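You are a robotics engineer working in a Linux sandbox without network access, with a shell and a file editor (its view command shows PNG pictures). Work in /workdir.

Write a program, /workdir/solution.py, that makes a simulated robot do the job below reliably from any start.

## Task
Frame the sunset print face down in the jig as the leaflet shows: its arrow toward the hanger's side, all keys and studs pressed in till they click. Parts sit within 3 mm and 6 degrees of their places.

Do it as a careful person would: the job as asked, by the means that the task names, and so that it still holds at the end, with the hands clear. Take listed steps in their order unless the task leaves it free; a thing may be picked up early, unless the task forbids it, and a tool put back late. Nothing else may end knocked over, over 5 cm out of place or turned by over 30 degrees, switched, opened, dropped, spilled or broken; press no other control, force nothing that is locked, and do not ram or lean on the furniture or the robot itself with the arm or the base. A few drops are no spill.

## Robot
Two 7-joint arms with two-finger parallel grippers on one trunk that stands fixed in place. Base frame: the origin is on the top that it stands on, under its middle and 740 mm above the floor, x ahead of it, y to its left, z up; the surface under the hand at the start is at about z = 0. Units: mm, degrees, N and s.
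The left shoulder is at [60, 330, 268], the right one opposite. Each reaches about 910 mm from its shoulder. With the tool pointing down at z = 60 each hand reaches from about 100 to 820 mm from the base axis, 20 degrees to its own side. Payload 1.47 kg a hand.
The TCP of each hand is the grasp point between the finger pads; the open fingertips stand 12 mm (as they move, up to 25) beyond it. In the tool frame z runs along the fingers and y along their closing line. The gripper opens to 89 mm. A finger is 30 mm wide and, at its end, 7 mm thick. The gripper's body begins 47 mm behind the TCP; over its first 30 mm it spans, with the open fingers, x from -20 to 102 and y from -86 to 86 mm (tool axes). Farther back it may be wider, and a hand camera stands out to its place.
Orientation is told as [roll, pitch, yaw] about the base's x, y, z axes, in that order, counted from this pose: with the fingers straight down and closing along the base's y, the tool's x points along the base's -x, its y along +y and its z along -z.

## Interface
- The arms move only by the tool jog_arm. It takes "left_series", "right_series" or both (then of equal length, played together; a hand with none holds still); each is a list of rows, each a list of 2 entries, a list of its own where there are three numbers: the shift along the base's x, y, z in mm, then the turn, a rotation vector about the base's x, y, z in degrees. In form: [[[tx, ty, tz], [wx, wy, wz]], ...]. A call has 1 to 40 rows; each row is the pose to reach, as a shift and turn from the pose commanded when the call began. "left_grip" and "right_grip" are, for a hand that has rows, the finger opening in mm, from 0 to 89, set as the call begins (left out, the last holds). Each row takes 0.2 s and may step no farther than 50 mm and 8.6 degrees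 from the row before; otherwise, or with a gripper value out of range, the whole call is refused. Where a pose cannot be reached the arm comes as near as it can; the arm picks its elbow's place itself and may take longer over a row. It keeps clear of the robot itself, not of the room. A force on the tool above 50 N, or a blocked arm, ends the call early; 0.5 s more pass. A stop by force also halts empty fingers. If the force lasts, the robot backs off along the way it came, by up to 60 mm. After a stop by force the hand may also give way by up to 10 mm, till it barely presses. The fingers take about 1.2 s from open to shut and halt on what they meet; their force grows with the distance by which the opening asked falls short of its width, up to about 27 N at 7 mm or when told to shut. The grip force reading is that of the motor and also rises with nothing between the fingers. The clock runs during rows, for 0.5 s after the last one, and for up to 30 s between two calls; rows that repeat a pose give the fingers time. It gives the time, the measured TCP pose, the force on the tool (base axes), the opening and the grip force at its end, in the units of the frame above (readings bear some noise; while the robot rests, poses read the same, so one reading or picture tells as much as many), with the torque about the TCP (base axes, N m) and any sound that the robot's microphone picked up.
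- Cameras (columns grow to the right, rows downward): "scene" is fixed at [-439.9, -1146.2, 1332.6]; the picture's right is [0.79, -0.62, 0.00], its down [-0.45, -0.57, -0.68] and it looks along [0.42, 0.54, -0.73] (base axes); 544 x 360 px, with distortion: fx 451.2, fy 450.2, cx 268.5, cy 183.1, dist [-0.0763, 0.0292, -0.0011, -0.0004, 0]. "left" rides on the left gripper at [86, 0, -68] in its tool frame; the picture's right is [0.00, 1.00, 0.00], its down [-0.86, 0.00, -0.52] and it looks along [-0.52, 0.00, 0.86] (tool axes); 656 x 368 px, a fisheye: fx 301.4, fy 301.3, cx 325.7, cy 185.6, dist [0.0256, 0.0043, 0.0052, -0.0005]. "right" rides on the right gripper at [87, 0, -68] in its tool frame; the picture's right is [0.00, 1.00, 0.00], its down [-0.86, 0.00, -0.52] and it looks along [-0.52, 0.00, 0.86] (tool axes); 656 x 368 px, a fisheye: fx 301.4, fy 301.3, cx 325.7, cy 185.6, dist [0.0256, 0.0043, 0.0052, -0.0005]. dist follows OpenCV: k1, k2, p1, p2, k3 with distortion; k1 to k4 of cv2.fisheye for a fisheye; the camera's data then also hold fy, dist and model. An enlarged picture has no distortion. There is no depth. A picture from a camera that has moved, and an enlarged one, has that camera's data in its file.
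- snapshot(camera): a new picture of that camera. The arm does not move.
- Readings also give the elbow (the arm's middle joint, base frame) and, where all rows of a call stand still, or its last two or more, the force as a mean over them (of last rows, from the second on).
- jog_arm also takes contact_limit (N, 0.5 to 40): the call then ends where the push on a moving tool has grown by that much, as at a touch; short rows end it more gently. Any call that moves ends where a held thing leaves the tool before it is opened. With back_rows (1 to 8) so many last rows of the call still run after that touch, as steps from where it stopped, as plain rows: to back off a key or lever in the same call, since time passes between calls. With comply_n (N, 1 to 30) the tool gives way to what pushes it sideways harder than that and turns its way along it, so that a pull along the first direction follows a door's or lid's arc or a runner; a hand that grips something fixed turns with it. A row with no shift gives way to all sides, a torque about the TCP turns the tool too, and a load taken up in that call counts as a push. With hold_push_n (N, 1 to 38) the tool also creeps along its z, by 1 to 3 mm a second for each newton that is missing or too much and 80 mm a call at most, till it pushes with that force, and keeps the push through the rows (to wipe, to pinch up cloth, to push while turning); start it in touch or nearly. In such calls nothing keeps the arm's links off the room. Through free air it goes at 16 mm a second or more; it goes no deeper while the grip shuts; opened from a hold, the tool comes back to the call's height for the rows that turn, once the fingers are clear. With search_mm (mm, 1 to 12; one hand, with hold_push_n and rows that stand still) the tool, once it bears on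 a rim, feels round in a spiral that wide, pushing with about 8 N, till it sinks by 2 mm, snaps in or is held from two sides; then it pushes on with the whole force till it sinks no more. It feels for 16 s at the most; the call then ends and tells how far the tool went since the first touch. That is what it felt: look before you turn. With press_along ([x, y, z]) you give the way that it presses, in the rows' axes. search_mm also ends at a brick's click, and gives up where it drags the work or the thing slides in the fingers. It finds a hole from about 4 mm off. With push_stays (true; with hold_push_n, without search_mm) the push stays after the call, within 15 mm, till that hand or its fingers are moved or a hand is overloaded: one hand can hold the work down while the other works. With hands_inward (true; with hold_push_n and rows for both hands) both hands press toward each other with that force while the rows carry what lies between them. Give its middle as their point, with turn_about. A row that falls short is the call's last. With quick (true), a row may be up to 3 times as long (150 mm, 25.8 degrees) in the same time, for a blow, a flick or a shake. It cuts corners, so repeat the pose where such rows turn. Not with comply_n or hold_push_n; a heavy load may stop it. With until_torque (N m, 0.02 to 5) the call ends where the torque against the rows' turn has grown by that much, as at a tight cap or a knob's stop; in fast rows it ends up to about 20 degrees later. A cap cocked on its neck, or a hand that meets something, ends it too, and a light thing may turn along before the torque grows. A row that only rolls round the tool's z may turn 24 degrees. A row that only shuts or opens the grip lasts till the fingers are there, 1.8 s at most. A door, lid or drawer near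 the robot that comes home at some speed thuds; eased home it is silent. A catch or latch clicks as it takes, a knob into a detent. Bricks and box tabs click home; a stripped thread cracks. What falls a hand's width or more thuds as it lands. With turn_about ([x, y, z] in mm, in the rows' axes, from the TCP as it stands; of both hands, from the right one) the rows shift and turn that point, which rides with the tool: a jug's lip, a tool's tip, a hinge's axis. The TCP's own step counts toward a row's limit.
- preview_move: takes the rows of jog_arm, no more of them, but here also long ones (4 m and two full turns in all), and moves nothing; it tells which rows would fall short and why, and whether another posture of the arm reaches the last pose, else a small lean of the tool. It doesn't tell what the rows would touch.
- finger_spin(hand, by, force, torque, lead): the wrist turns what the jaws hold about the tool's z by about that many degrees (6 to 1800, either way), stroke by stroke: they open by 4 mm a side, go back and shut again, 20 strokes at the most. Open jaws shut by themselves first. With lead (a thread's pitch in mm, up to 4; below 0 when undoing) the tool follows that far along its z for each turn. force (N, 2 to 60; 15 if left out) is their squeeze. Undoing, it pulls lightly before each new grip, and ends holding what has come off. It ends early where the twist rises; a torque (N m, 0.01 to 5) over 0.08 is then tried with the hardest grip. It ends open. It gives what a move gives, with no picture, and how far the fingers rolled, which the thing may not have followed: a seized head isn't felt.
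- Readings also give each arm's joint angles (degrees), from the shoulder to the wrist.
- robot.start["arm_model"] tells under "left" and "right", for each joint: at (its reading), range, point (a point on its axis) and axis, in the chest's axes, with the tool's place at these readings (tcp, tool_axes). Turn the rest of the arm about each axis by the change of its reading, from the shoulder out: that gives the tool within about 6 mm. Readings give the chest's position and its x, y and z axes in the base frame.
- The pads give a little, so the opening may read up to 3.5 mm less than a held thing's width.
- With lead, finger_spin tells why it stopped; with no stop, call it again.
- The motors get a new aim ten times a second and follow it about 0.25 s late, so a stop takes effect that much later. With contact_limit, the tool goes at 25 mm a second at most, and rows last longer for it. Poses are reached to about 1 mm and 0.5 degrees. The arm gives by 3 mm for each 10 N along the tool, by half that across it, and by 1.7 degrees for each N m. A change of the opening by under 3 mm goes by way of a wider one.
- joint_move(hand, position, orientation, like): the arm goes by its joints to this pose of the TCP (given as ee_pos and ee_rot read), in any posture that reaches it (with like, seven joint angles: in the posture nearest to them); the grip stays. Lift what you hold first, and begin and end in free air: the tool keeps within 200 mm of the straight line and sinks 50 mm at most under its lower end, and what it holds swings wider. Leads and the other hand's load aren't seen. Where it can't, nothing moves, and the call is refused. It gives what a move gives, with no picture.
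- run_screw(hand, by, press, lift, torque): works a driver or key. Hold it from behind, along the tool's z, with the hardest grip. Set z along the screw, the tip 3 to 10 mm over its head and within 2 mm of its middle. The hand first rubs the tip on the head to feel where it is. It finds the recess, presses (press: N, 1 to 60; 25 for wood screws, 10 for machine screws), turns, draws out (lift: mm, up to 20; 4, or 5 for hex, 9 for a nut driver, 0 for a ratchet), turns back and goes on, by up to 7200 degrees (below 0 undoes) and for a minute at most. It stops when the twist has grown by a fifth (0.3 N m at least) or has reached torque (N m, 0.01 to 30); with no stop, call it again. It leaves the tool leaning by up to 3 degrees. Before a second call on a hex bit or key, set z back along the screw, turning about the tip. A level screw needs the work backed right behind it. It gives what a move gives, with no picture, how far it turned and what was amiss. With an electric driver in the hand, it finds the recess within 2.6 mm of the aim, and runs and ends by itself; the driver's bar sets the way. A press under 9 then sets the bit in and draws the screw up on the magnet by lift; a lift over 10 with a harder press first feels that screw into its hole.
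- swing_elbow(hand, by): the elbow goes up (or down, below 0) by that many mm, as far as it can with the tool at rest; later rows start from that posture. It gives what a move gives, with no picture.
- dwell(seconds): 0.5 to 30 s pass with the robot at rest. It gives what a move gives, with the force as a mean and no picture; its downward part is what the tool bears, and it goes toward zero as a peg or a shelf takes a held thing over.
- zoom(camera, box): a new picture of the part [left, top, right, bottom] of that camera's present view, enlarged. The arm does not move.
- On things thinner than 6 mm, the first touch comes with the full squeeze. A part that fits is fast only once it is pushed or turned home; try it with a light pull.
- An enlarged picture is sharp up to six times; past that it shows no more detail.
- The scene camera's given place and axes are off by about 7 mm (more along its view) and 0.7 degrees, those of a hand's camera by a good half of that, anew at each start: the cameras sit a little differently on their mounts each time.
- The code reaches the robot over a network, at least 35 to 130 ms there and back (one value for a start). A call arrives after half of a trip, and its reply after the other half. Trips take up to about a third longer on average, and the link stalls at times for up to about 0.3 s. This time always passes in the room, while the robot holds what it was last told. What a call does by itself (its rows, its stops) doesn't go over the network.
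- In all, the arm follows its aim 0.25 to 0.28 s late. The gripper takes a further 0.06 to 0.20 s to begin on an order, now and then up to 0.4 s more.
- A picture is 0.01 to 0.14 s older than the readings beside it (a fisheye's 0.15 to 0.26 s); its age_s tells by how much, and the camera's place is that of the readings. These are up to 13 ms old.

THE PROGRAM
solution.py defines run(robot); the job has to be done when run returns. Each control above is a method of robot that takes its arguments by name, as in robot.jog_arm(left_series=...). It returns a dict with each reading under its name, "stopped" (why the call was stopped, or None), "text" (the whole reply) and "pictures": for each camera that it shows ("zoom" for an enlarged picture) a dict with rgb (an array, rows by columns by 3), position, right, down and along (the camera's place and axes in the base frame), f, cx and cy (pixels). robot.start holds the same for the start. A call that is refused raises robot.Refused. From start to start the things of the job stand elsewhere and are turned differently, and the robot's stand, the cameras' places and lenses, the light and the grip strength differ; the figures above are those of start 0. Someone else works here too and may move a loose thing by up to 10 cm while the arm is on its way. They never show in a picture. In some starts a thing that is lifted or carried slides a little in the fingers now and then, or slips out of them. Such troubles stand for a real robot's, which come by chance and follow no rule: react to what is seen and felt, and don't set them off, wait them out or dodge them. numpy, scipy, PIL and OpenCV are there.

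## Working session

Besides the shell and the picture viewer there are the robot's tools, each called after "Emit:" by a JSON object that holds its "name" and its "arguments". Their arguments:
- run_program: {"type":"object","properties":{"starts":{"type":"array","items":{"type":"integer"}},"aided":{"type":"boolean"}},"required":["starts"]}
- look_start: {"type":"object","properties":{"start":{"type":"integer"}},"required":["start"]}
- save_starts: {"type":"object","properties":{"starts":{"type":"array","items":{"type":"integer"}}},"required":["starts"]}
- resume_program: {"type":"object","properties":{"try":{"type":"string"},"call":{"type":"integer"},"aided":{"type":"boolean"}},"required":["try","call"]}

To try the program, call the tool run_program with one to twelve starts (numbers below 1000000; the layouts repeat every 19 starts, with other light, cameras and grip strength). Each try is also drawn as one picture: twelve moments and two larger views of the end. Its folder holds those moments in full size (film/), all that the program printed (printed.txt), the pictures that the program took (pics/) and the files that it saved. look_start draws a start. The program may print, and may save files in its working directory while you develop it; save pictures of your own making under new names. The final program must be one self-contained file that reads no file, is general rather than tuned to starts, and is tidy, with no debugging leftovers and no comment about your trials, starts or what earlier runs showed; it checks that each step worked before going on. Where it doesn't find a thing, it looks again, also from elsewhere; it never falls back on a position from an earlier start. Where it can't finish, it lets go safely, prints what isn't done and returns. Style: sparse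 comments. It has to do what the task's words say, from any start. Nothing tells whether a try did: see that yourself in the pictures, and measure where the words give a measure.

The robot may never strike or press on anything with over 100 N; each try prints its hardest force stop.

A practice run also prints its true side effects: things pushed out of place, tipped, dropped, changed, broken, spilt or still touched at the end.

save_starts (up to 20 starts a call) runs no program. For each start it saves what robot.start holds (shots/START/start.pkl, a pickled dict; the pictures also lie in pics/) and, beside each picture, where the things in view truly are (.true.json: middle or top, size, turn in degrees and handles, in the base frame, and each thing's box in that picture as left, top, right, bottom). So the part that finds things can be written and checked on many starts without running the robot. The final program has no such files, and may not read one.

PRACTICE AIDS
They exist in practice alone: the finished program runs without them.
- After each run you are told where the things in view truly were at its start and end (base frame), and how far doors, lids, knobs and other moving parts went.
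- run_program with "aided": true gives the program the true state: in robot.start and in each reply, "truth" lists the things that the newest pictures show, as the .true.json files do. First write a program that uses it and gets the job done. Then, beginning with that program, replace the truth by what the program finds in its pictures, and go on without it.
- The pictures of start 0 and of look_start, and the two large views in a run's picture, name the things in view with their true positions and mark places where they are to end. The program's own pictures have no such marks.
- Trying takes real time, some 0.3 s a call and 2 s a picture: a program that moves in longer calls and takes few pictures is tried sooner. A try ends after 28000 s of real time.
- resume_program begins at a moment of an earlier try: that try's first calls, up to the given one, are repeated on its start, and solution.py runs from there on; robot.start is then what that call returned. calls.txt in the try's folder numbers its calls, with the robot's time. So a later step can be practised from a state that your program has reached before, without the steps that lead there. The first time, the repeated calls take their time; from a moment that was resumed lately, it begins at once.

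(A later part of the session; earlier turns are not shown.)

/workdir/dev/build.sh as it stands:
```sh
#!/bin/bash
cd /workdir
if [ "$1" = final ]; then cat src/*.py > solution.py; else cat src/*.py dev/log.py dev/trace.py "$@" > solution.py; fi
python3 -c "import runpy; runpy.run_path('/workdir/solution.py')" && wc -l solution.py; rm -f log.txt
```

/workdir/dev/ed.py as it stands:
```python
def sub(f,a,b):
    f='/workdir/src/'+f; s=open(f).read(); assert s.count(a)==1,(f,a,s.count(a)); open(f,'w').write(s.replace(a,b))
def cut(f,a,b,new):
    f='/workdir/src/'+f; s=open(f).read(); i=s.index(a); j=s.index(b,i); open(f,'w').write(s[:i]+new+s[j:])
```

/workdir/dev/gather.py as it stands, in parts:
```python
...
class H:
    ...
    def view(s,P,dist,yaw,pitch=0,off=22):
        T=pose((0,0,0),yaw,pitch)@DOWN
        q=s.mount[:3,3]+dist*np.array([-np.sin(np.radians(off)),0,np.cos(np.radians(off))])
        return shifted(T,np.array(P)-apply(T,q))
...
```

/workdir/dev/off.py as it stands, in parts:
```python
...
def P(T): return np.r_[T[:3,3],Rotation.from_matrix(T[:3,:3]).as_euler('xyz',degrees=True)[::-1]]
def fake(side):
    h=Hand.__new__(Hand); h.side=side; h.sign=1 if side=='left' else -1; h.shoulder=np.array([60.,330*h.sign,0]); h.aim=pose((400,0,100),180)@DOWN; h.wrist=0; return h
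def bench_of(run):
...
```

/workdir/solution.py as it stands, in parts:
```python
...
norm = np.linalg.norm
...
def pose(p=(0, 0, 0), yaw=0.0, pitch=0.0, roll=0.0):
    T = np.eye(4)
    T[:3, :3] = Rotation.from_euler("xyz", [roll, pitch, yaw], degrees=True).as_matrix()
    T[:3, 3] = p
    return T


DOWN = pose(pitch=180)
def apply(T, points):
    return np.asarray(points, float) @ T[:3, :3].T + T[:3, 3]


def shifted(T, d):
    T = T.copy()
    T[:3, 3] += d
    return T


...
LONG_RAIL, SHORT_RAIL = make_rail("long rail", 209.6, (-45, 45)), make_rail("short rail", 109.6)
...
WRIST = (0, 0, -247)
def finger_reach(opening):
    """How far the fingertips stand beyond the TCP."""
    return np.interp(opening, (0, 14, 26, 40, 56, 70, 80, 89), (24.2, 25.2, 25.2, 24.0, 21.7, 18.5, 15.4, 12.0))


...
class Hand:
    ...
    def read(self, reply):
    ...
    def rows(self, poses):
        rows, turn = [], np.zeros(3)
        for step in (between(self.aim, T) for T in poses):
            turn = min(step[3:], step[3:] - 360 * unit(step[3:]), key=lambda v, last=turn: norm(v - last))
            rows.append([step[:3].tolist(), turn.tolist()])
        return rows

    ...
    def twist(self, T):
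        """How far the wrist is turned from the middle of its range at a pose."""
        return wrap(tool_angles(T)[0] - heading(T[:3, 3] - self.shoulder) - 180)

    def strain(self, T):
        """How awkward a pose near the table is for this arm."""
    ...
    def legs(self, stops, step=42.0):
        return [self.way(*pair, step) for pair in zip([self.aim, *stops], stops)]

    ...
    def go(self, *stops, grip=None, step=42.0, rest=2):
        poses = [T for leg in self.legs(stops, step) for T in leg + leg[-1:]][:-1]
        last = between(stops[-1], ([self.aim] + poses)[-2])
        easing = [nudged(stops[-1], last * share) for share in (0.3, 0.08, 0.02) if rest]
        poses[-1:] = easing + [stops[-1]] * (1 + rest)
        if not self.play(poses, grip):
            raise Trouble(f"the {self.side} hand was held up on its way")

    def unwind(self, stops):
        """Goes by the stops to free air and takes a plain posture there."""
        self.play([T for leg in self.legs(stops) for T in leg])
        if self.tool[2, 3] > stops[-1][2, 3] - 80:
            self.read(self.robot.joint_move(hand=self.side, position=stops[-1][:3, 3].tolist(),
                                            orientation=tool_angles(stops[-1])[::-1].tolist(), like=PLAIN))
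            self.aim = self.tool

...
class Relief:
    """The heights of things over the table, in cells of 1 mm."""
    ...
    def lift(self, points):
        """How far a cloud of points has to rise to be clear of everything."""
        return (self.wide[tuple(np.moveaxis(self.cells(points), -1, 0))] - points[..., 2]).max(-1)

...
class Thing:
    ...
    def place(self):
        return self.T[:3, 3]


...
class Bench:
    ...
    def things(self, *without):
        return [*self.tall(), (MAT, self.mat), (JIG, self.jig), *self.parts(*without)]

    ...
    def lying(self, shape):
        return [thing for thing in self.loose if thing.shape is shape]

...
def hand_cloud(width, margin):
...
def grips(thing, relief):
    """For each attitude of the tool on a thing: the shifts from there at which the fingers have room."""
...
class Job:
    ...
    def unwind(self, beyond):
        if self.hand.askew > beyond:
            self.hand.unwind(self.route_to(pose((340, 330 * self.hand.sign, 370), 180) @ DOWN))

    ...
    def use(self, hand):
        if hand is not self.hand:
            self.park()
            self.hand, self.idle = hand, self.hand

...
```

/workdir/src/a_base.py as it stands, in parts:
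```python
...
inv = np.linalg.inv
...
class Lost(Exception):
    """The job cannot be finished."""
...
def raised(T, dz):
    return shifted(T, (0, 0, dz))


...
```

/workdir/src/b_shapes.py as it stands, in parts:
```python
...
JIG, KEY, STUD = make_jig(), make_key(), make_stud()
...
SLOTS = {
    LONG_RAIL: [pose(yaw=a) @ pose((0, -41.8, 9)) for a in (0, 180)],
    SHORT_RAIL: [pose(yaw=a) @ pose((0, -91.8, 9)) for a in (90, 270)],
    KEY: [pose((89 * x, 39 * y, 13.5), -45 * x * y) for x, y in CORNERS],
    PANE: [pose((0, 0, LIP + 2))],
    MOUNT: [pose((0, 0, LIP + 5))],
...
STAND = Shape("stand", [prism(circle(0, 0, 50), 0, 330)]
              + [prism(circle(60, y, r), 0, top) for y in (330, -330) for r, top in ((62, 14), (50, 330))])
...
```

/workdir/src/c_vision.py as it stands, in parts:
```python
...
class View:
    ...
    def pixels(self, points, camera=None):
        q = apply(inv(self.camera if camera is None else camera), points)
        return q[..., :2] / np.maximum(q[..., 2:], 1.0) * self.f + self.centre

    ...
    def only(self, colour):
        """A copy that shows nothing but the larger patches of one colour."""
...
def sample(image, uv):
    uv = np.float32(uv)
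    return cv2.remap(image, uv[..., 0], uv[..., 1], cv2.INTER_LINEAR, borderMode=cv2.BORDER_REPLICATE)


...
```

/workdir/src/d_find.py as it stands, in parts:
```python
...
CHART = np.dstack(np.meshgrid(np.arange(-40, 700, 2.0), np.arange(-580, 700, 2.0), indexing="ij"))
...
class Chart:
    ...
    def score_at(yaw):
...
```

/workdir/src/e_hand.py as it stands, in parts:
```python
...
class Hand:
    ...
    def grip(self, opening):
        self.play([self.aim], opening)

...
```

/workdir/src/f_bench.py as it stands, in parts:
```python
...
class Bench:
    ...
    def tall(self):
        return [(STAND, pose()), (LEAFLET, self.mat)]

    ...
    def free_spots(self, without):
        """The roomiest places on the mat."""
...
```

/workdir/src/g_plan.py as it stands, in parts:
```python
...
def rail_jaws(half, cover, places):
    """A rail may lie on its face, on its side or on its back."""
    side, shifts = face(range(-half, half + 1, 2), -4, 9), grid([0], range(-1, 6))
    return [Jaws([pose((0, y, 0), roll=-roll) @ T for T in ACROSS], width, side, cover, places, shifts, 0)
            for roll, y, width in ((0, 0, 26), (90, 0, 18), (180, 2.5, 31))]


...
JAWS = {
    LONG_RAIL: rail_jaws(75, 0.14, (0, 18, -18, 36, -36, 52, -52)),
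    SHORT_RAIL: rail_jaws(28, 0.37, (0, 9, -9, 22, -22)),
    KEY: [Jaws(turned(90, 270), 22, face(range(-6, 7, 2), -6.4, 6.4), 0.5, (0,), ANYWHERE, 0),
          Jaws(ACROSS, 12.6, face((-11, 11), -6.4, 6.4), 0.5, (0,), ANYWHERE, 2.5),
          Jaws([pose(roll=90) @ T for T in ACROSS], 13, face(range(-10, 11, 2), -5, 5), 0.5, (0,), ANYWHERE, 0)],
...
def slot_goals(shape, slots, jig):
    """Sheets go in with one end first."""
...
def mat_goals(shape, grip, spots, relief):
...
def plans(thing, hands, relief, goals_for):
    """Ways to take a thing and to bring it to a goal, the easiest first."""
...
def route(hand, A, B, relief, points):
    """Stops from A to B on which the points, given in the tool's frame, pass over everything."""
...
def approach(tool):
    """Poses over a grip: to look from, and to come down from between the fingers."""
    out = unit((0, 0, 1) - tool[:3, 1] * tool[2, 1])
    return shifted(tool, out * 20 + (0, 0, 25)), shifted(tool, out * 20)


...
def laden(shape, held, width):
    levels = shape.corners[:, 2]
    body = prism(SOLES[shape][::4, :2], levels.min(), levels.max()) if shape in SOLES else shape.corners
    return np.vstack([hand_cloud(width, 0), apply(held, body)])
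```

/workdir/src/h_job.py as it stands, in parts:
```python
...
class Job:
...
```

View /tmp/a.png

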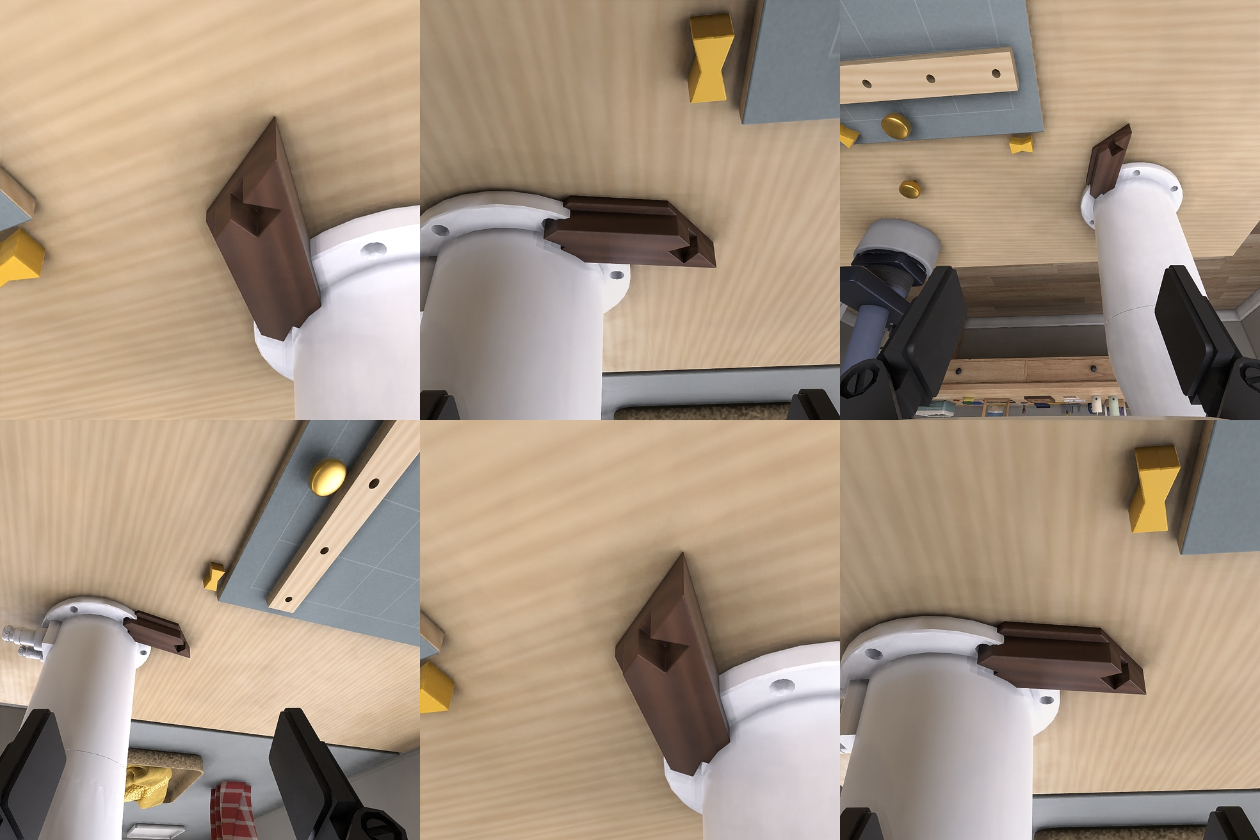

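```bash
cd /workdir && rm -rf /tmp/src_bak4 && cp -r src /tmp/src_bak4 && cp solution.py /tmp/solution_025.py && cat > /tmp/p2.py <<'E'
exec(open('/workdir/dev/off.py').read())
import time
b=bench_of('022_start140')
for t in b.loose: print(t.shape.name,P(t.T).round(1))
r=[t for t in b.lying(SHORT_RAIL) if t.place[0]<250][0]
r.T=shifted(r.T,(-76,-24,0))
H=[fake('right'),fake('left')]
rel=Relief(b.things(r))
t0=time.time()
for att,w,sh,c,m in grips(r,rel):
    k=c.argmin(); g=att@pose(sh[k]); T=r.T@g
    print(apply(g,(0,0,finger_reach(w))).round(1),P(T@DOWN).round(),round(c[k],1),m[k],[round(h.strain(T),1) for h in H],round(rel.lift(apply(T,hand_cloud(w,m[k]))),1), round(H[0].twist(T)), norm((apply(T,WRIST)-H[0].shoulder)[:2]).round())
print(time.time()-t0)
E
OMP_NUM_THREADS=1 python3 /tmp/p2.py
```

```text
backing [390.6 364.5  20.9 -89.9  -0.    0. ]
print [214.7 364.4  19.9 -90.   -0.    0. ]
mount [479.  364.7  20.  -89.9  -0.    0. ]
pane [302.4 365.   18.9 -90.   -0.    0. ]
long rail [270.3 114.8  17.9 -89.9  -0.    0. ]
long rail [205.4 114.9  17.9 -89.9  -0.    0. ]
short rail [ 368.4 -277.7    9.     8.    -0.    -0. ]
short rail [ 195.1 -272.4    9.    -9.4   -0.    -0. ]
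stud [ 402.4 -101.    23.    -3.4    0.     0. ]
stud [420.5 -52.   23.    2.6  -0.    0. ]
key [ 491.3 -135.    15.4   65.1   -0.     0. ]
key [486.3 -83.1  15.4  55.4   0.    0. ]
stud [ 195.6 -107.5   23.     3.9   -0.    -0. ]
key [ 158.5 -209.7    6.4   90.7   -0.     0. ]
key [189.4 -45.9  15.4  39.7   0.    0. ]
stud [113.1 -72.   14.    4.4  -0.   -0. ]
[22.   0.   3.3] [ 145. -301.   37.   -9.    9.   -0.] 8.8 8.0 [inf, inf] 237.3 151 125.0
[9.  0.  5.8] [ 139. -300.   37.   -9.   27.   -0.] 8.9 5.0 [np.float64(4.8), np.float64(5.9)] 221.7 150 190.0
[9.  0.  7.8] [ 143. -300.   37.   -9.   36.   -0.] 10.8 5.0 [np.float64(2.1), inf] 212.5 151 226.0
[ 9.  -0.   5.8] [ 139. -300.   37.  171.  -27.    0.] 8.9 5.0 [np.float64(2.8), np.float64(5.5)] -1.8 -30 190.0
[22.  -0.   3.3] [ 145. -301.   37.  171.   -9.    0.] 8.8 8.0 [inf, inf] 211.6 -29 125.0
0.12206768989562988
```

```bash
cd /workdir && ls src && cat > /tmp/e.py <<'E'
exec(open('/workdir/dev/ed.py').read())
import glob
def s(a,b):
    fs=[f for f in glob.glob('/workdir/src/*.py') if a in open(f).read()]
    assert len(fs)==1,(a,fs)
    t=open(fs[0]).read(); assert t.count(a)==1,a
    open(fs[0],'w').write(t.replace(a,b))
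E
cp /tmp/e.py dev/s.py; cat > /tmp/e1.py <<'E'
exec(open('/workdir/dev/s.py').read())
s('''    scores = [score_at(yaw) for yaw in yaws]
    top, which = np.max(scores, axis=0), np.argmax(scores, axis=0)
''','''    top, turn = np.zeros((2, *CHART.shape[:2]))
    for yaw in yaws:
        score = score_at(yaw)
        turn[score > top] = yaw
        np.maximum(top, score, out=top)
''')
s("z), yaws[which[i, j]]))","z), turn[i, j]))")
s("[view.pixels(points) for view in views]\n        seen","[np.float32(view.pixels(points)) for view in views]\n        seen")
s("cv2.GaussianBlur(np.dstack([100 * patches] * 3), (0, 0), 0.8)","cv2.GaussianBlur(100 * patches, (0, 0), 0.8)")
s("self.only(colour).rgb[..., 0] > 40","self.only(colour).rgb > 40")
s('''sample(view.only("walnut").rgb, uv)[..., 0] > 50''','''sample(view.only("walnut").rgb, uv) > 50''')
s("profile = np.sqrt(profile + 8)","profile = np.sqrt(np.atleast_3d(profile) + 8)")
s('''    def open_slots(self, shape):''','''    def ground(self):
        """What a loose part can lie on."""
        return Relief([(shape, T) for shape, T in self.things() if shape is not STAND])

    def open_slots(self, shape):''')
s("relief, found = Relief(self.things()), []","relief, found = self.ground(), []")
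s('''        relief = Relief(self.things())
        spots = [(view''','''        relief = self.ground()
        spots = [(view''')
E
python3 /tmp/e1.py; OMP_NUM_THREADS=1 python3 /tmp/mem.py 024_start163 > /tmp/mem1.txt; diff /tmp/mem0.txt /tmp/mem1.txt; grep -n "best_spots" src/*.py
```

```text
a_base.py
b_shapes.py
c_vision.py
d_find.py
e_hand.py
f_bench.py
g_plan.py
h_job.py
1c1
< import ['VmHWM: 104984 kB', 'RssAnon: 52148 kB'] 0.6
---
> import ['VmHWM: 105148 kB', 'RssAnon: 52152 kB'] 0.5
3,5c3,5
< views ['VmHWM: 190668 kB', 'RssAnon: 136480 kB'] 0.9
< bench ['VmHWM: 478472 kB', 'RssAnon: 136600 kB'] 4.0
< review ['VmHWM: 565764 kB', 'RssAnon: 245248 kB'] 32.1
---
> views ['VmHWM: 190656 kB', 'RssAnon: 136484 kB'] 0.8
> bench ['VmHWM: 231060 kB', 'RssAnon: 146148 kB'] 3.4
> review ['VmHWM: 308088 kB', 'RssAnon: 183124 kB'] 32.3
23c23
< plans ['VmHWM: 565764 kB', 'RssAnon: 284724 kB'] 36.3
---
> plans ['VmHWM: 314680 kB', 'RssAnon: 222772 kB'] 36.2
src/d_find.py:63:def best_spots(score_at, yaws, count, z):
src/d_find.py:91:    return best_spots(score_at, range(0, 360, 4), count, z)
```

```bash
cd /workdir && cat > /tmp/e1.py <<'E'
exec(open('/workdir/dev/s.py').read())
s('''            self.filtered[colour] = copy.copy(self)
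            self.filtered[colour].rgb = cv2.GaussianBlur(100 * patches, (0, 0), 0.8)
''','''            twin = self.filtered[colour] = copy.copy(self)
            twin.rgb, twin.filtered = cv2.GaussianBlur(100 * patches, (0, 0), 0.8), {}
''')
E
python3 /tmp/e1.py; cat > /tmp/mem2.py <<'E'
import tracemalloc
src=open('/tmp/mem.py').read()
a,b=src.split("rss('views')")
exec(a)
tracemalloc.start()
PK={}
def wrapf(owner,n):
    f=owner[n] if isinstance(owner,dict) else getattr(owner,n)
    def g(*a,**k):
        c=tracemalloc.get_traced_memory()[0]; tracemalloc.reset_peak(); r=f(*a,**k); PK[n,str(owner)[:25]]=max(PK.get((n,str(owner)[:25]),0),(tracemalloc.get_traced_memory()[1]-c)/1e6); return r
    if isinstance(owner,dict): owner[n]=g
    else: setattr(owner,n,g)
for n in 'colour_spots walnut_overlap brass_spots identify_brass fit coloured'.split(): wrapf(globals(),n)
wrapf(Chart,'__init__'); wrapf(Relief,'__init__'); wrapf(Relief,'rest'); wrapf(View,'green_lines')
exec(b); print(PK, tracemalloc.get_traced_memory())
E
OMP_NUM_THREADS=1 timeout 500 python3 /tmp/mem2.py 024_start163 | grep -v "True\|False"
```

```text
import ['VmHWM: 105088 kB', 'RssAnon: 52252 kB'] 0.5
(656, 656, 3)
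bench ['VmHWM: 231056 kB', 'RssAnon: 146432 kB'] 9.8
review ['VmHWM: 310584 kB', 'RssAnon: 188920 kB'] 293.0
1719
plans ['VmHWM: 317368 kB', 'RssAnon: 227824 kB'] 300.9
{('__init__', "<class '__main__.Chart'>"): 32.273272, ('fit', "{'__name__': '__main__', "): 3.216046, ('colour_spots', "{'__name__': '__main__', "): 22.76816, ('coloured', "{'__name__': '__main__', "): 23.247292, ('__init__', "<class '__main__.Relief'>"): 72.549865, ('rest', "<class '__main__.Relief'>"): 0.346958, ('green_lines', "<class '__main__.View'>"): 11.189842, ('walnut_overlap', "{'__name__': '__main__', "): 11.683269, ('brass_spots', "{'__name__': '__main__', "): 5.595028, ('identify_brass', "{'__name__': '__main__', "): 0.920607} (46790700, 119225370)
```

```bash
cd /workdir && cat > /tmp/e1.py <<'E'
exec(open('/workdir/dev/s.py').read())
s('''                planes = solid.planes @ inv(T)
                planes = planes[planes[:, 2] > 0.2]
                top = (-((cells + self.CORNER) @ planes[:, :2].T + planes[:, 3]) / planes[:, 2]).min(1)
''','''                (x, y), planes = np.float64(cells + self.CORNER).T, solid.planes @ inv(T)
                top = functools.reduce(np.minimum, ((a * x + b * y + d) / -c for a, b, c, d in planes if c > 0.2))
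''')
E
python3 /tmp/e1.py; OMP_NUM_THREADS=1 python3 /tmp/mem.py 024_start163 > /tmp/mem1.txt; diff /tmp/mem0.txt /tmp/mem1.txt
cat > /tmp/p2.py <<'E'
exec(open('/workdir/dev/off.py').read())
import time
b=bench_of('022_start140')
r=[t for t in b.lying(SHORT_RAIL) if t.place[0]<250][0]
r.T=shifted(r.T,(-76,-24,0))
H=[fake('right'),fake('left')]
t0=time.time(); rel=Relief(b.things(r)); print(time.time()-t0)
JAWS[SHORT_RAIL]=rail_jaws(28, 0.37, (0, 9, -9, 15,-15, 22, -22))
for att,w,sh,c,m in grips(r,rel):
    k=c.argmin(); g=att@pose(sh[k]); T=r.T@g
    print(apply(g,(0,0,finger_reach(w))).round(1),P(T@DOWN).round(),round(c[k],1),m[k],[round(float(h.strain(T)),1) for h in H],round(rel.lift(apply(T,hand_cloud(w,m[k]))),1), round(H[0].twist(T)), norm((apply(T,WRIST)-H[0].shoulder)[:2]).round())
g=slot_goals(r.shape,SLOTS[r.shape],b.jig); sp=b.free_spots(r)
pl=plans(r,H,rel,lambda grip:g+mat_goals(r.shape,grip,sp[:1],rel))
for p in pl[:5]: print(p.cost,p.hand.side,P(r.T@p.grip@DOWN).round(),p.goal.slot is None)
p=pl[0]
for T in route(p.hand,r.T@p.grip,raised(p.goal.T@p.grip,22),rel,laden(r.shape,inv(p.grip),p.width)): print(P(T@DOWN))
print()
for T in route(p.hand,pose((340,-330,370),180)@DOWN,approach(r.T@p.grip)[0],rel,hand_cloud(20,15)): print(P(T@DOWN))
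E
OMP_NUM_THREADS=1 python3 /tmp/p2.py
```

```text
1c1
< import ['VmHWM: 104984 kB', 'RssAnon: 52148 kB'] 0.6
---
> import ['VmHWM: 104748 kB', 'RssAnon: 52140 kB'] 0.7
3,5c3,5
< views ['VmHWM: 190668 kB', 'RssAnon: 136480 kB'] 0.9
< bench ['VmHWM: 478472 kB', 'RssAnon: 136600 kB'] 4.0
< review ['VmHWM: 565764 kB', 'RssAnon: 245248 kB'] 32.1
---
> views ['VmHWM: 190456 kB', 'RssAnon: 136468 kB'] 1.1
> bench ['VmHWM: 230836 kB', 'RssAnon: 146136 kB'] 4.1
> review ['VmHWM: 276900 kB', 'RssAnon: 187268 kB'] 31.6
23c23
< plans ['VmHWM: 565764 kB', 'RssAnon: 284724 kB'] 36.3
---
> plans ['VmHWM: 284264 kB', 'RssAnon: 190488 kB'] 34.9
0.07193803787231445
[15.  0.  5.] [ 134. -299.   39.   -9.   -0.   -0.] 8.4 8.0 [inf, inf] 278.0 148 80.0
[15.   0.   3.3] [ 138. -300.   37.   -9.    9.   -0.] 7.8 5.0 [inf, inf] 238.7 149 118.0
[22.   0.   3.3] [ 145. -301.   37.   -9.    9.   -0.] 8.8 8.0 [inf, inf] 237.3 151 125.0
[15.   0.   3.6] [ 142. -300.   37.   -9.   18.   -0.] 7.5 5.0 [inf, 9.2] 230.8 150 158.0
[9.  0.  5.8] [ 139. -300.   37.   -9.   27.   -0.] 8.9 5.0 [4.8, 5.9] 221.7 150 190.0
[15.   0.   5.8] [ 145. -301.   37.   -9.   27.   -0.] 9.5 8.0 [4.3, inf] 221.7 152 196.0
[9.  0.  7.8] [ 143. -300.   37.   -9.   36.   -0.] 10.8 5.0 [2.1, inf] 212.5 151 226.0
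[ 9.  -0.   5.8] [ 139. -300.   37.  171.  -27.    0.] 8.9 5.0 [2.8, 5.5] -1.8 -30 190.0
[15.  -0.   5.8] [ 145. -301.   37.  171.  -27.    0.] 9.5 8.0 [2.1, inf] -3.7 -28 196.0
[15.  -0.   3.6] [ 142. -300.   37.  171.  -18.    0.] 7.5 5.0 [inf, 8.8] -2.0 -30 158.0
[15.  -0.   3.3] [ 138. -300.   37.  171.   -9.    0.] 7.8 5.0 [inf, inf] 213.4 -31 118.0
[22.  -0.   3.3] [ 145. -301.   37.  171.   -9.    0.] 8.8 8.0 [inf, inf] 211.6 -29 125.0
[15. -0.  5.] [ 134. -299.   39.  171.    0.    0.] 8.4 8.0 [inf, inf] 278.0 -32 80.0
16.435146225592817 right [ 139. -300.   37.  171.  -27.    0.] False
16.681535822643813 right [ 145. -301.   37.  171.  -27.    0.] False
16.87398161791256 right [ 139. -300.   37.  171.  -27.    0.] False
19.8741221141516 left [ 142. -300.   37.  171.  -18.    0.] False
20.110063432863708 left [ 139. -300.   37.  171.  -27.    0.] False
[ 139.27 -299.79  380.27  170.57  -27.      0.  ]
[ 432.65   23.25  380.27 -179.91  -27.      0.05]
[ 432.65   23.25   80.35 -179.91  -27.      0.05]

[ 340. -330.  370.  180.   -0.    0.]
[ 139.27 -299.79  358.64  170.57  -27.      0.  ]
[ 139.27 -299.79   82.27  170.57  -27.      0.  ]
```

```bash
cd /workdir && cat > /tmp/e1.py <<'E'
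exec(open('/workdir/dev/s.py').read())
s("(0, 9, -9, 22, -22)","(0, 8, -8, 15, -15, 22, -22)")
s('''    def level_for(T):
''','''    def freed(T):
        """The stop, if one is needed, that draws the points away from something tall."""
        for stops in (pulled(raised(T, 30), by) for by in (0, 40, 80, 120)):
            if relief.lift(apply([T, *stops][-1], points)) < 100:
                return stops
        return []

    def level_for(T):
''')
s('''    options = []
    for first, last in''','''    head, tail, options = freed(A), freed(B) + [B], []
    A, B = [A, *head][-1], tail[0]
    for first, last in''')
s("    return [raised(T, max(0, level - T[2, 3])) for T in stops] + [B]","    return head + [raised(T, max(0, level - T[2, 3])) for T in stops] + tail")
E
python3 /tmp/e1.py; sed -i '/^JAWS/d' /tmp/p2.py; OMP_NUM_THREADS=1 python3 /tmp/p2.py | tail -16; cat > dev/stop_keys.py <<'E'

_step2=Job.step
def _cap2(s,shape):
    if shape is KEY: raise Lost('dev stop')
    return _step2(s,shape)
Job.step=_cap2
E
dev/build.sh dev/stop_keys.py
```

```text
[15.  -0.   3.3] [ 138. -300.   37.  171.   -9.    0.] 7.8 5.0 [inf, inf] 213.4 -31 118.0
[22.  -0.   3.3] [ 145. -301.   37.  171.   -9.    0.] 8.8 8.0 [inf, inf] 211.6 -29 125.0
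[15. -0.  5.] [ 134. -299.   39.  171.    0.    0.] 8.4 8.0 [inf, inf] 278.0 -32 80.0
16.681535822643813 right [ 145. -301.   37.  171.  -27.    0.] False
19.8741221141516 left [ 142. -300.   37.  171.  -18.    0.] False
22.50577432195583 left [ 142. -300.   37.  171.  -18.    0.] False
23.102469873096965 right [ 145. -301.   37.  171.  -27.    0.] True
23.106104015648008 right [ 145. -301.   37.  171.  -27.    0.] True
[ 178.02 -277.92   67.27  170.57  -27.      0.  ]
[ 178.02 -277.92   80.27  170.57  -27.      0.  ]
[385.39 206.75  80.27   0.14 -27.    -0.05]
[385.39 206.75  80.2    0.14 -27.    -0.05]

[ 340. -330.  370.  180.   -0.    0.]
[ 145.18 -300.77   82.27  170.57  -27.      0.  ]
[ 145.18 -300.77   82.27  170.57  -27.      0.  ]
2044 solution.py
```

Emit:
{"name": "resume_program", "arguments": {"try": "025_start178", "call": 163}}

```text
start 178: the program crashed; ended at 336 s after 0 calls; force stops 0; side effects: none; picture: runs/026_start178/film.png
truly, at the start (base frame, mm): framing jig middle [412.0, 115.0, 19.0], turned -90.0 degrees; long mitred rail middle [272.0, 115.0, 18.0], turned -90.0 degrees; short mitred rail middle [368.0, -275.0, 9.0], turned 8.0 degrees; long mitred rail middle [207.0, 115.0, 18.0], turned -90.0 degrees; short mitred rail middle [195.0, -270.0, 9.0], turned -9.0 degrees; narrow pane middle [303.0, 365.0, 18.0], turned -90.0 degrees; window mount middle [479.0, 365.0, 18.0], turned -90.0 degrees; sunset print middle [215.0, 365.0, 19.0], turned -90.0 degrees; frame backing middle [391.0, 365.0, 20.0], turned -90.0 degrees; butterfly key middle [189.0, -46.0, 16.0], turned 173.0 degrees; butterfly key middle [491.0, -135.0, 16.0], turned 18.0 degrees; butterfly key middle [158.0, -210.0, 7.0], turned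 -134.0 degrees; butterfly key middle [486.0, -83.0, 16.0], turned 9.0 degrees; press stud middle [402.0, -101.0, 19.0], turned -69.0 degrees; press stud middle [196.0, -107.0, 19.0], turned 57.0 degrees; press stud middle [420.0, -52.0, 19.0], turned 129.0 degrees
truly, at the end (base frame, mm): framing jig middle [412.0, 115.0, 19.0], turned -90.0 degrees; long mitred rail middle [372.0, 115.0, 30.0], turned -90.0 degrees; short mitred rail middle [413.0, 25.0, 30.0], turned 0.0 degrees; long mitred rail middle [452.0, 116.0, 30.0], turned 90.0 degrees; short mitred rail middle [119.0, -294.0, 9.0], turned -9.0 degrees; narrow pane middle [303.0, 365.0, 18.0], turned -90.0 degrees; window mount middle [479.0, 365.0, 18.0], turned -90.0 degrees; sunset print middle [215.0, 365.0, 19.0], turned -90.0 degrees; frame backing middle [391.0, 365.0, 20.0], turned -90.0 degrees; butterfly key middle [189.0, -46.0, 16.0], turned 173.0 degrees; butterfly key middle [491.0, -135.0, 16.0], turned 18.0 degrees; butterfly key middle [158.0, -210.0, 7.0], turned -134.0 degrees; butterfly key middle [486.0, -83.0, 16.0], turned 9.0 degrees; press stud middle [402.0, -101.0, 19.0], turned -69.0 degrees; press stud middle [196.0, -107.0, 19.0], turned 57.0 degrees; press stud middle [420.0, -52.0, 19.0], turned 129.0 degrees
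Traceback (most recent call last):
  File "solution.py", line 2028, in run
    r=_Robot(robot); t=_time.process_time(); _run(r); log('END',r.t,'cpu',round(_time.process_time()-t))
                                             ~~~~^^^
  File "solution.py", line 1960, in run
    job = Job(robot)
  File "solution.py", line 1426, in __init__
    self.hand, self.idle = Hand(robot, "left"), Hand(robot, "right")
                           ~~~~^^^^^^^^^^^^^^^
  File "solution.py", line 762, in __init__
    self.lens = robot.start["pictures"][side]
                ~~~~~~~~~~~~~~~~~~~~~~~^^^^^^
KeyError: 'left'
```

```bash
cd /workdir && ls dev; cat > dev/resume.py <<'E'

_run3=run
def run(robot):
    p={s:robot.snapshot(camera=s)['pictures'][s] for s in ('left','right')}
    robot.start['pictures']=p
    _run3(robot)
E
dev/build.sh dev/stop_keys.py dev/resume.py
```

```text
build.sh
drop.py
ed.py
exp1.py
exp2.py
exp3.py
exp4.py
fk.py
gather.py
lay.py
lay2.py
lay3.py
lay4.py
lib0.py
log.py
mont.py
off.py
params.py
railset.py
s.py
sh.py
stop_keys.py
trace.py
2050 solution.py
```

Emit:
{"name": "resume_program", "arguments": {"try": "025_start178", "call": 163}}

```text
start 178: the program ran to its end; ended at 992 s after 188 calls; force stops 0; side effects: none; picture: runs/027_start178/film.png
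truly, at the start (base frame, mm): framing jig middle [412.0, 115.0, 19.0], turned -90.0 degrees; long mitred rail middle [272.0, 115.0, 18.0], turned -90.0 degrees; short mitred rail middle [368.0, -275.0, 9.0], turned 8.0 degrees; long mitred rail middle [207.0, 115.0, 18.0], turned -90.0 degrees; short mitred rail middle [195.0, -270.0, 9.0], turned -9.0 degrees; narrow pane middle [303.0, 365.0, 18.0], turned -90.0 degrees; window mount middle [479.0, 365.0, 18.0], turned -90.0 degrees; sunset print middle [215.0, 365.0, 19.0], turned -90.0 degrees; frame backing middle [391.0, 365.0, 20.0], turned -90.0 degrees; butterfly key middle [189.0, -46.0, 16.0], turned 173.0 degrees; butterfly key middle [491.0, -135.0, 16.0], turned 18.0 degrees; butterfly key middle [158.0, -210.0, 7.0], turned -134.0 degrees; butterfly key middle [486.0, -83.0, 16.0], turned 9.0 degrees; press stud middle [402.0, -101.0, 19.0], turned -69.0 degrees; press stud middle [196.0, -107.0, 19.0], turned 57.0 degrees; press stud middle [420.0, -52.0, 19.0], turned 129.0 degrees
truly, at the end (base frame, mm): framing jig middle [412.0, 115.0, 19.0], turned -90.0 degrees; long mitred rail middle [372.0, 115.0, 30.0], turned -90.0 degrees; short mitred rail middle [413.0, 25.0, 30.0], turned 0.0 degrees; long mitred rail middle [452.0, 116.0, 30.0], turned 90.0 degrees; short mitred rail middle [119.0, -294.0, 9.0], turned -9.0 degrees; narrow pane middle [303.0, 365.0, 18.0], turned -90.0 degrees; window mount middle [479.0, 365.0, 18.0], turned -90.0 degrees; sunset print middle [215.0, 365.0, 19.0], turned -90.0 degrees; frame backing middle [391.0, 365.0, 20.0], turned -90.0 degrees; butterfly key middle [189.0, -46.0, 16.0], turned 173.0 degrees; butterfly key middle [491.0, -135.0, 16.0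], turned 18.0 degrees; butterfly key middle [158.0, -210.0, 7.0], turned -134.0 degrees; butterfly key middle [486.0, -83.0, 16.0], turned 9.0 degrees; press stud middle [402.0, -101.0, 19.0], turned -69.0 degrees; press stud middle [196.0, -107.0, 19.0], turned 57.0 degrees; press stud middle [420.0, -52.0, 19.0], turned 129.0 degrees
Not done: short rail, short rail, key, key, key, key, pane, mount, print, backing, stud, stud, stud, stud. Stopped at the first of these, as no way was found to take the short rail.
```

```bash
cd /workdir; grep -v "^   #[0-9]* t[0-9]* [lr] \|zoom v" runs/027_start178/log.txt | cut -c1-330 | head -90
```

```text
=fit jig [v0 v1 v2 v3 v4 v5 v6 v7] [ 1.89  0.35  0.01 -0.    0.    1.01] 0.40
=calibrate -> [[ 83.62 -1.65 -65.73 89.93 0.03 -31.11] [412.08 114.86 21.01 -90. -0.01 -0. ] 0.85]
=calibrate -> [[ 89.49 0.91 -73.38 89.93 0.35 -30.92] [412.21 115.36 21.01 -89.97 -0.01 0. ] 0.90]
=review [v0 v1 v2 v3 v4 v5 v6 v7] -> [<backing [390.8 365. 21. -89.9 -0. 0. ] s1 f0> <print [214.8 364.8 19.9 -89.9 0. 0. ] s1 f0> <mount [478.8 364.9 20. -90. -0. 0. ] s1 f0> <pane [302.6 365.2 18.9 -89.9 -0. 0. ] s1 f0> <long rail [369.8 115.2 30. -90. 0. -0. ] s1 f0> <long rail [455.1 115.9 30. 90.1 0. -0. ] s0 f0> <short rai
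SECURE <long rail [369.8 115.2 30. -90. 0. -0. ] s1 f0>
=recheck <long rail [370.4 115.3 30. -90. -0. 0. ] s1 f0> [v16] -> [1.00 [369.69 115.1 30.01 -90.1 -0. -0. ]]
SECURE <long rail [455.1 115.9 30. 90.1 0. -0. ] s0 f0>
=recheck <long rail [454. 115.4 30. 90. 0. -0. ] s1 f0> [v17] -> [1.00 [454.29 115.28 30.01 89.96 0.01 -0. ]]
PICK <short rail [ 119.7 -295.6 9. -9.2 0. -0. ] s1 f0>
   #51 t480 joint_move {'hand': 'right', 'position': [340.0, -330.0, 370.0], 'orientation': [0.0, -1.2722218725854067e-14, 180.0], 'like': [40, -45, -35, 126, -25, 95, 25]} -> [339.9, -330.0, 370.0] [0.1, 0.0, -179.9] J[43.0, -44.0, -25.8, 125.4, -17.7, 95.4, 22.0] E[-46.3, -459.8, 513.4] None
   #53 preview right hand would fall short: row 5, 6 (row 5: the arm would meet the robot's body; short by 39.0 mm and 0.0 degrees; no clear posture reaches the last pose from here)
   #56 preview left hand would fall short: row 11, 12 (row 11: the arm would meet the robot's body; short by 36.0 mm and 0.0 degrees; no clear posture reaches the last pose from here)
   #58 preview left hand would fall short: row 9, 10, 11 (row 9: the arm would meet the robot's body; short by 44.0 mm and 4.0 degrees; no clear posture reaches the last pose from here)
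=choose_plan ->
LOOSEN <short rail [ 119.7 -295.6 9. -9.2 0. -0. ] s1 f1>
   #60 t491 joint_move {'hand': 'left', 'position': [340.0, 330.0, 370.0], 'orientation': [0.0, -1.2722218725854067e-14, 180.0], 'like': [40, -45, -35, 126, -25, 95, 25]} -> [340.1, 330.6, 369.5] [0.0, -0.1, 179.9] J[47.0, -45.4, -27.9, 125.3, -19.6, 96.3, 24.3] E[-41.6, 477.2, 508.1] None
INSPECT <short rail [ 119.7 -295.6 9. -9.2 0. -0. ] s0 f1>
   #61 preview every row is in reach
   #64 preview every row is in reach
=recheck <key [ 158.9 -209.6 6.4 91.5 -0. 0. ] s1 f0> [v19] -> [0.97 [ 157.97 -210.22 6.39 90.53 0. 0. ]]
=review [v18 v19] -> [<short rail [ 118.5 -296.6 9. -8.7 0. -0. ] s1 f0>]
PICK <short rail [ 118.5 -296.6 9. -8.7 0. -0. ] s1 f0>
   #69 preview right hand would fall short: row 6, 7, 8 (row 6: the arm would meet the robot's body; short by 60.0 mm and 19.0 degrees; no clear posture reaches the last pose from here)
   #72 preview left hand would fall short: row 9, 10, 11 (row 9: the arm would meet the robot's body; short by 49.0 mm and 4.0 degrees; no clear posture reaches the last pose from here)
=choose_plan ->
LOOSEN <short rail [ 118.5 -296.6 9. -8.7 0. -0. ] s1 f1>
   #74 t546 joint_move {'hand': 'left', 'position': [340.0, 330.0, 370.0], 'orientation': [0.0, -1.2722218725854067e-14, 180.0], 'like': [40, -45, -35, 126, -25, 95, 25]} -> [340.1, 330.1, 370.2] [0.0, 0.1, -180.0] J[47.3, -45.6, -27.9, 125.3, -19.7, 96.4, 24.7] E[-42.6, 477.0, 506.7] None
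INSPECT <short rail [ 118.5 -296.6 9. -8.7 0. -0. ] s0 f1>
   #75 preview every row is in reach
   #78 preview every row is in reach
=recheck <key [ 158.9 -209.6 6.4 91.5 -0. 0. ] s1 f0> [v21] -> [0.96 [ 158. -210.39 6.39 90.52 0. 0. ]]
=review [v20 v21] -> [<short rail [ 118.4 -296.4 9. -8.8 0. 0. ] s1 f0>]
PICK <short rail [ 118.4 -296.4 9. -8.8 0. 0. ] s1 f0>
   #83 preview right hand would fall short: row 6, 7, 8 (row 6: the arm would meet the robot's body; short by 61.0 mm and 20.0 degrees; no clear posture reaches the last pose from here)
   #86 preview left hand would fall short: row 9, 10, 11 (row 9: the arm would meet the robot's body; short by 49.0 mm and 4.0 degrees; no clear posture reaches the last pose from here)
=choose_plan ->
LOOSEN <short rail [ 118.4 -296.4 9. -8.8 0. 0. ] s1 f1>
   #88 t602 joint_move {'hand': 'left', 'position': [340.0, 330.0, 370.0], 'orientation': [0.0, -1.2722218725854067e-14, 180.0], 'like': [40, -45, -35, 126, -25, 95, 25]} -> [340.0, 330.0, 369.9] [-0.2, -0.1, -180.0] J[46.8, -45.2, -27.6, 125.2, -19.5, 96.4, 24.4] E[-42.2, 474.0, 507.1] None
INSPECT <short rail [ 118.4 -296.4 9. -8.8 0. 0. ] s0 f1>
   #89 preview every row is in reach
   #92 preview every row is in reach
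=recheck <key [ 158.9 -209.6 6.4 91.5 -0. 0. ] s1 f0> [v23] -> [0.98 [ 158.05 -210.06 6.39 90.62 0. 0. ]]
=review [v22 v23] -> [<short rail [ 118.7 -296.2 9. -8.7 0. -0. ] s1 f0>]
PICK <short rail [ 118.7 -296.2 9. -8.7 0. -0. ] s1 f0>
   #97 preview right hand would fall short: row 6, 7, 8 (row 6: the arm would meet the robot's body; short by 60.0 mm and 19.0 degrees; no clear posture reaches the last pose from here)
   #100 preview left hand would fall short: row 9, 10, 11 (row 9: the arm would meet the robot's body; short by 44.0 mm and 4.0 degrees; no clear posture reaches the last pose from here)
=choose_plan ->
LOOSEN <short rail [ 118.7 -296.2 9. -8.7 0. -0. ] s1 f1>
   #102 t658 joint_move {'hand': 'left', 'position': [340.0, 330.0, 370.0], 'orientation': [0.0, -1.2722218725854067e-14, 180.0], 'like': [40, -45, -35, 126, -25, 95, 25]} -> [339.7, 329.8, 369.5] [-0.1, 0.1, 180.0] J[46.2, -45.3, -27.3, 125.5, -19.3, 96.0, 24.1] E[-45.4, 472.5, 503.5] None
INSPECT <short rail [ 118.7 -296.2 9. -8.7 0. -0. ] s0 f1>
   #103 preview every row is in reach
   #106 preview every row is in reach
=recheck <key [ 158.9 -209.6 6.4 91.5 -0. 0. ] s1 f0> [v25] -> [0.98 [ 158.03 -210.29 6.39 90.54 0. 0. ]]
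=review [v24 v25] -> [<short rail [ 118.3 -296.3 9. -9. 0. -0. ] s1 f0>]
PICK <short rail [ 118.3 -296.3 9. -9. 0. -0. ] s1 f0>
   #111 preview right hand would fall short: row 6, 7, 8 (row 6: the arm would meet the robot's body; short by 61.0 mm and 20.0 degrees; no clear posture reaches the last pose from here)
   #114 preview left hand would fall short: row 9, 10, 11 (row 9: the arm would meet the robot's body; short by 49.0 mm and 4.0 degrees; no clear posture reaches the last pose from here)
=choose_plan ->
LOOSEN <short rail [ 118.3 -296.3 9. -9. 0. -0. ] s1 f1>
   #116 t713 joint_move {'hand': 'left', 'position': [340.0, 330.0, 370.0], 'orientation': [0.0, -1.2722218725854067e-14, 180.0], 'like': [40, -45, -35, 126, -25, 95, 25]} -> [339.9, 329.6, 369.3] [-0.1, -0.1, -179.9] J[46.5, -45.2, -27.5, 125.4, -19.3, 96.2, 24.4] E[-42.0, 472.5, 508.2] None
INSPECT <short rail [ 118.3 -296.3 9. -9. 0. -0. ] s0 f1>
   #117 preview every row is in reach
   #120 preview every row is in reach
=recheck <key [ 158.9 -209.6 6.4 91.5 -0. 0. ] s1 f0> [v27] -> [0.97 [ 157.98 -210.35 6.39 90.53 0. 0. ]]
=review [v26 v27] -> [<short rail [ 118.2 -296.4 9. -9.1 0. -0. ] s1 f0>]
PICK <short rail [ 118.2 -296.4 9. -9.1 0. -0. ] s1 f0>
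   #125 preview right hand would fall short: row 6, 7, 8 (row 6: the arm would meet the robot's body; short by 61.0 mm and 20.0 degrees; no clear posture reaches the last pose from here)
   #128 preview left hand would fall short: row 9, 10, 11 (row 9: the arm would meet the robot's body; short by 49.0 mm and 4.0 degrees; no clear posture reaches the last pose from here)
=choose_plan ->
LOOSEN <short rail [ 118.2 -296.4 9. -9.1 0. -0. ] s1 f1>
   #130 t769 joint_move {'hand': 'left', 'position': [340.0, 330.0, 370.0], 'orientation': [0.0, -1.2722218725854067e-14, 180.0], 'like': [40, -45, -35, 126, -25, 95, 25]} -> [340.1, 330.5, 369.7] [0.1, 0.1, 179.9] J[46.2, -45.4, -27.5, 125.5, -19.2, 96.0, 23.9] E[-41.9, 475.3, 509.3] None
INSPECT <short rail [ 118.2 -296.4 9. -9.1 0. -0. ] s0 f1>
   #131 preview every row is in reach
   #134 preview every row is in reach
=recheck <key [ 158.9 -209.6 6.4 91.5 -0. 0. ] s1 f0> [v29] -> [0.96 [ 158.31 -210.26 6.39 90.41 0. 0. ]]
=review [v28 v29] -> [<short rail [ 118.5 -296.5 9. -8.8 0. -0. ] s1 f0>]
PICK <short rail [ 118.5 -296.5 9. -8.8 0. -0. ] s1 f0>
   #139 preview right hand would fall short: row 6, 7, 8 (row 6: the arm would meet the robot's body; short by 60.0 mm and 19.0 degrees; no clear posture reaches the last pose from here)
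   #142 preview left hand would fall short: row 9, 10, 11 (row 9: the arm would meet the robot's body; short by 49.0 mm and 4.0 degrees; no clear posture reaches the last pose from here)
=choose_plan ->
LOOSEN <short rail [ 118.5 -296.5 9. -8.8 0. -0. ] s1 f1>
   #144 t824 joint_move {'hand': 'left', 'position': [340.0, 330.0, 370.0], 'orientation': [0.0, -1.2722218725854067e-14, 180.0], 'like': [40, -45, -35, 126, -25, 95, 25]} -> [339.9, 329.9, 370.1] [-0.1, -0.1, -179.9] J[46.7, -45.3, -27.6, 125.3, -19.4, 96.3, 24.4] E[-44.1, 474.8, 506.8] None
INSPECT <short rail [ 118.5 -296.5 9. -8.8 0. -0. ] s0 f1>
   #145 preview every row is in reach
   #148 preview every row is in reach
=recheck <key [ 158.9 -209.6 6.4 91.5 -0. 0. ] s1 f0> [v31] -> [0.97 [ 158.54 -210.03 6.39 90.52 0. 0. ]]
=review [v30 v31] -> [<short rail [ 118.9 -296.3 9. -8.8 0. -0. ] s1 f0>]
PICK <short rail [ 118.9 -296.3 9. -8.8 0. -0. ] s1 f0>
   #153 preview right hand would fall short: row 6, 7, 8 (row 6: the arm would meet the robot's body; short by 60.0 mm and 19.0 degrees; no clear posture reaches the last pose from here)
   #156 preview left hand would fall short: row 9, 10, 11 (row 9: the arm would meet the robot's body; short by 44.0 mm and 4.0 degrees; no clear posture reaches the last pose from here)
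```

```bash
cd /workdir && cat > dev/exp5.py <<'E'

def run(robot):
    import re
    job=Job(robot)
    for hand in (job.hand, job.idle):
        hand.go(pose((420, 330 * hand.sign, 340), 180) @ DOWN, rest=0)
    for hand in (job.idle, job.hand):
        job.use(hand); job.unwind(0); hand.grip(36)
        for az in (-40,-9,20,50,80):
            out=[]
            for name,R in (('cam27',pose(yaw=180,pitch=-27)),('away45',pose(pitch=45)),('away54',pose(pitch=54)),('away63',pose(pitch=63)),('side+',pose(pitch=35)@pose(yaw=90)),('side-',pose(pitch=35)@pose(yaw=-90))):
                best=None; why=''
                for r in (130,115,105,95,85,75):
                    p=np.array([60,-330,15])+r*np.array([np.cos(.35),np.sin(.35),0])
                    T=pose(p,az)@R@pose((0,0,25))@DOWN
                    far=shifted(T,(90,33,90))
                    poses=[t for leg in hand.legs([far,T]) for t in leg[::-4][::-1]]
                    try: text=robot.preview_move(**{f"{hand.side}_series": hand.rows(poses)})['text']
                    except robot.Refused as e: text='fall short '+str(e)
                    if 'fall short' in text:
                        m=re.search(r'row (\d+): (.*?);',text); why=f"{m[1]}/{len(poses)} {m[2][-12:]} {'NOP' if 'no clear' in text else 'alt'}" if m else text[:40]; break
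                    best=r
                out.append(f'{name}:{best}({why})')
            print(hand.side,az,' '.join(out))
E
cat src/*.py dev/exp5.py > solution.py
```

```text
(no output)
```

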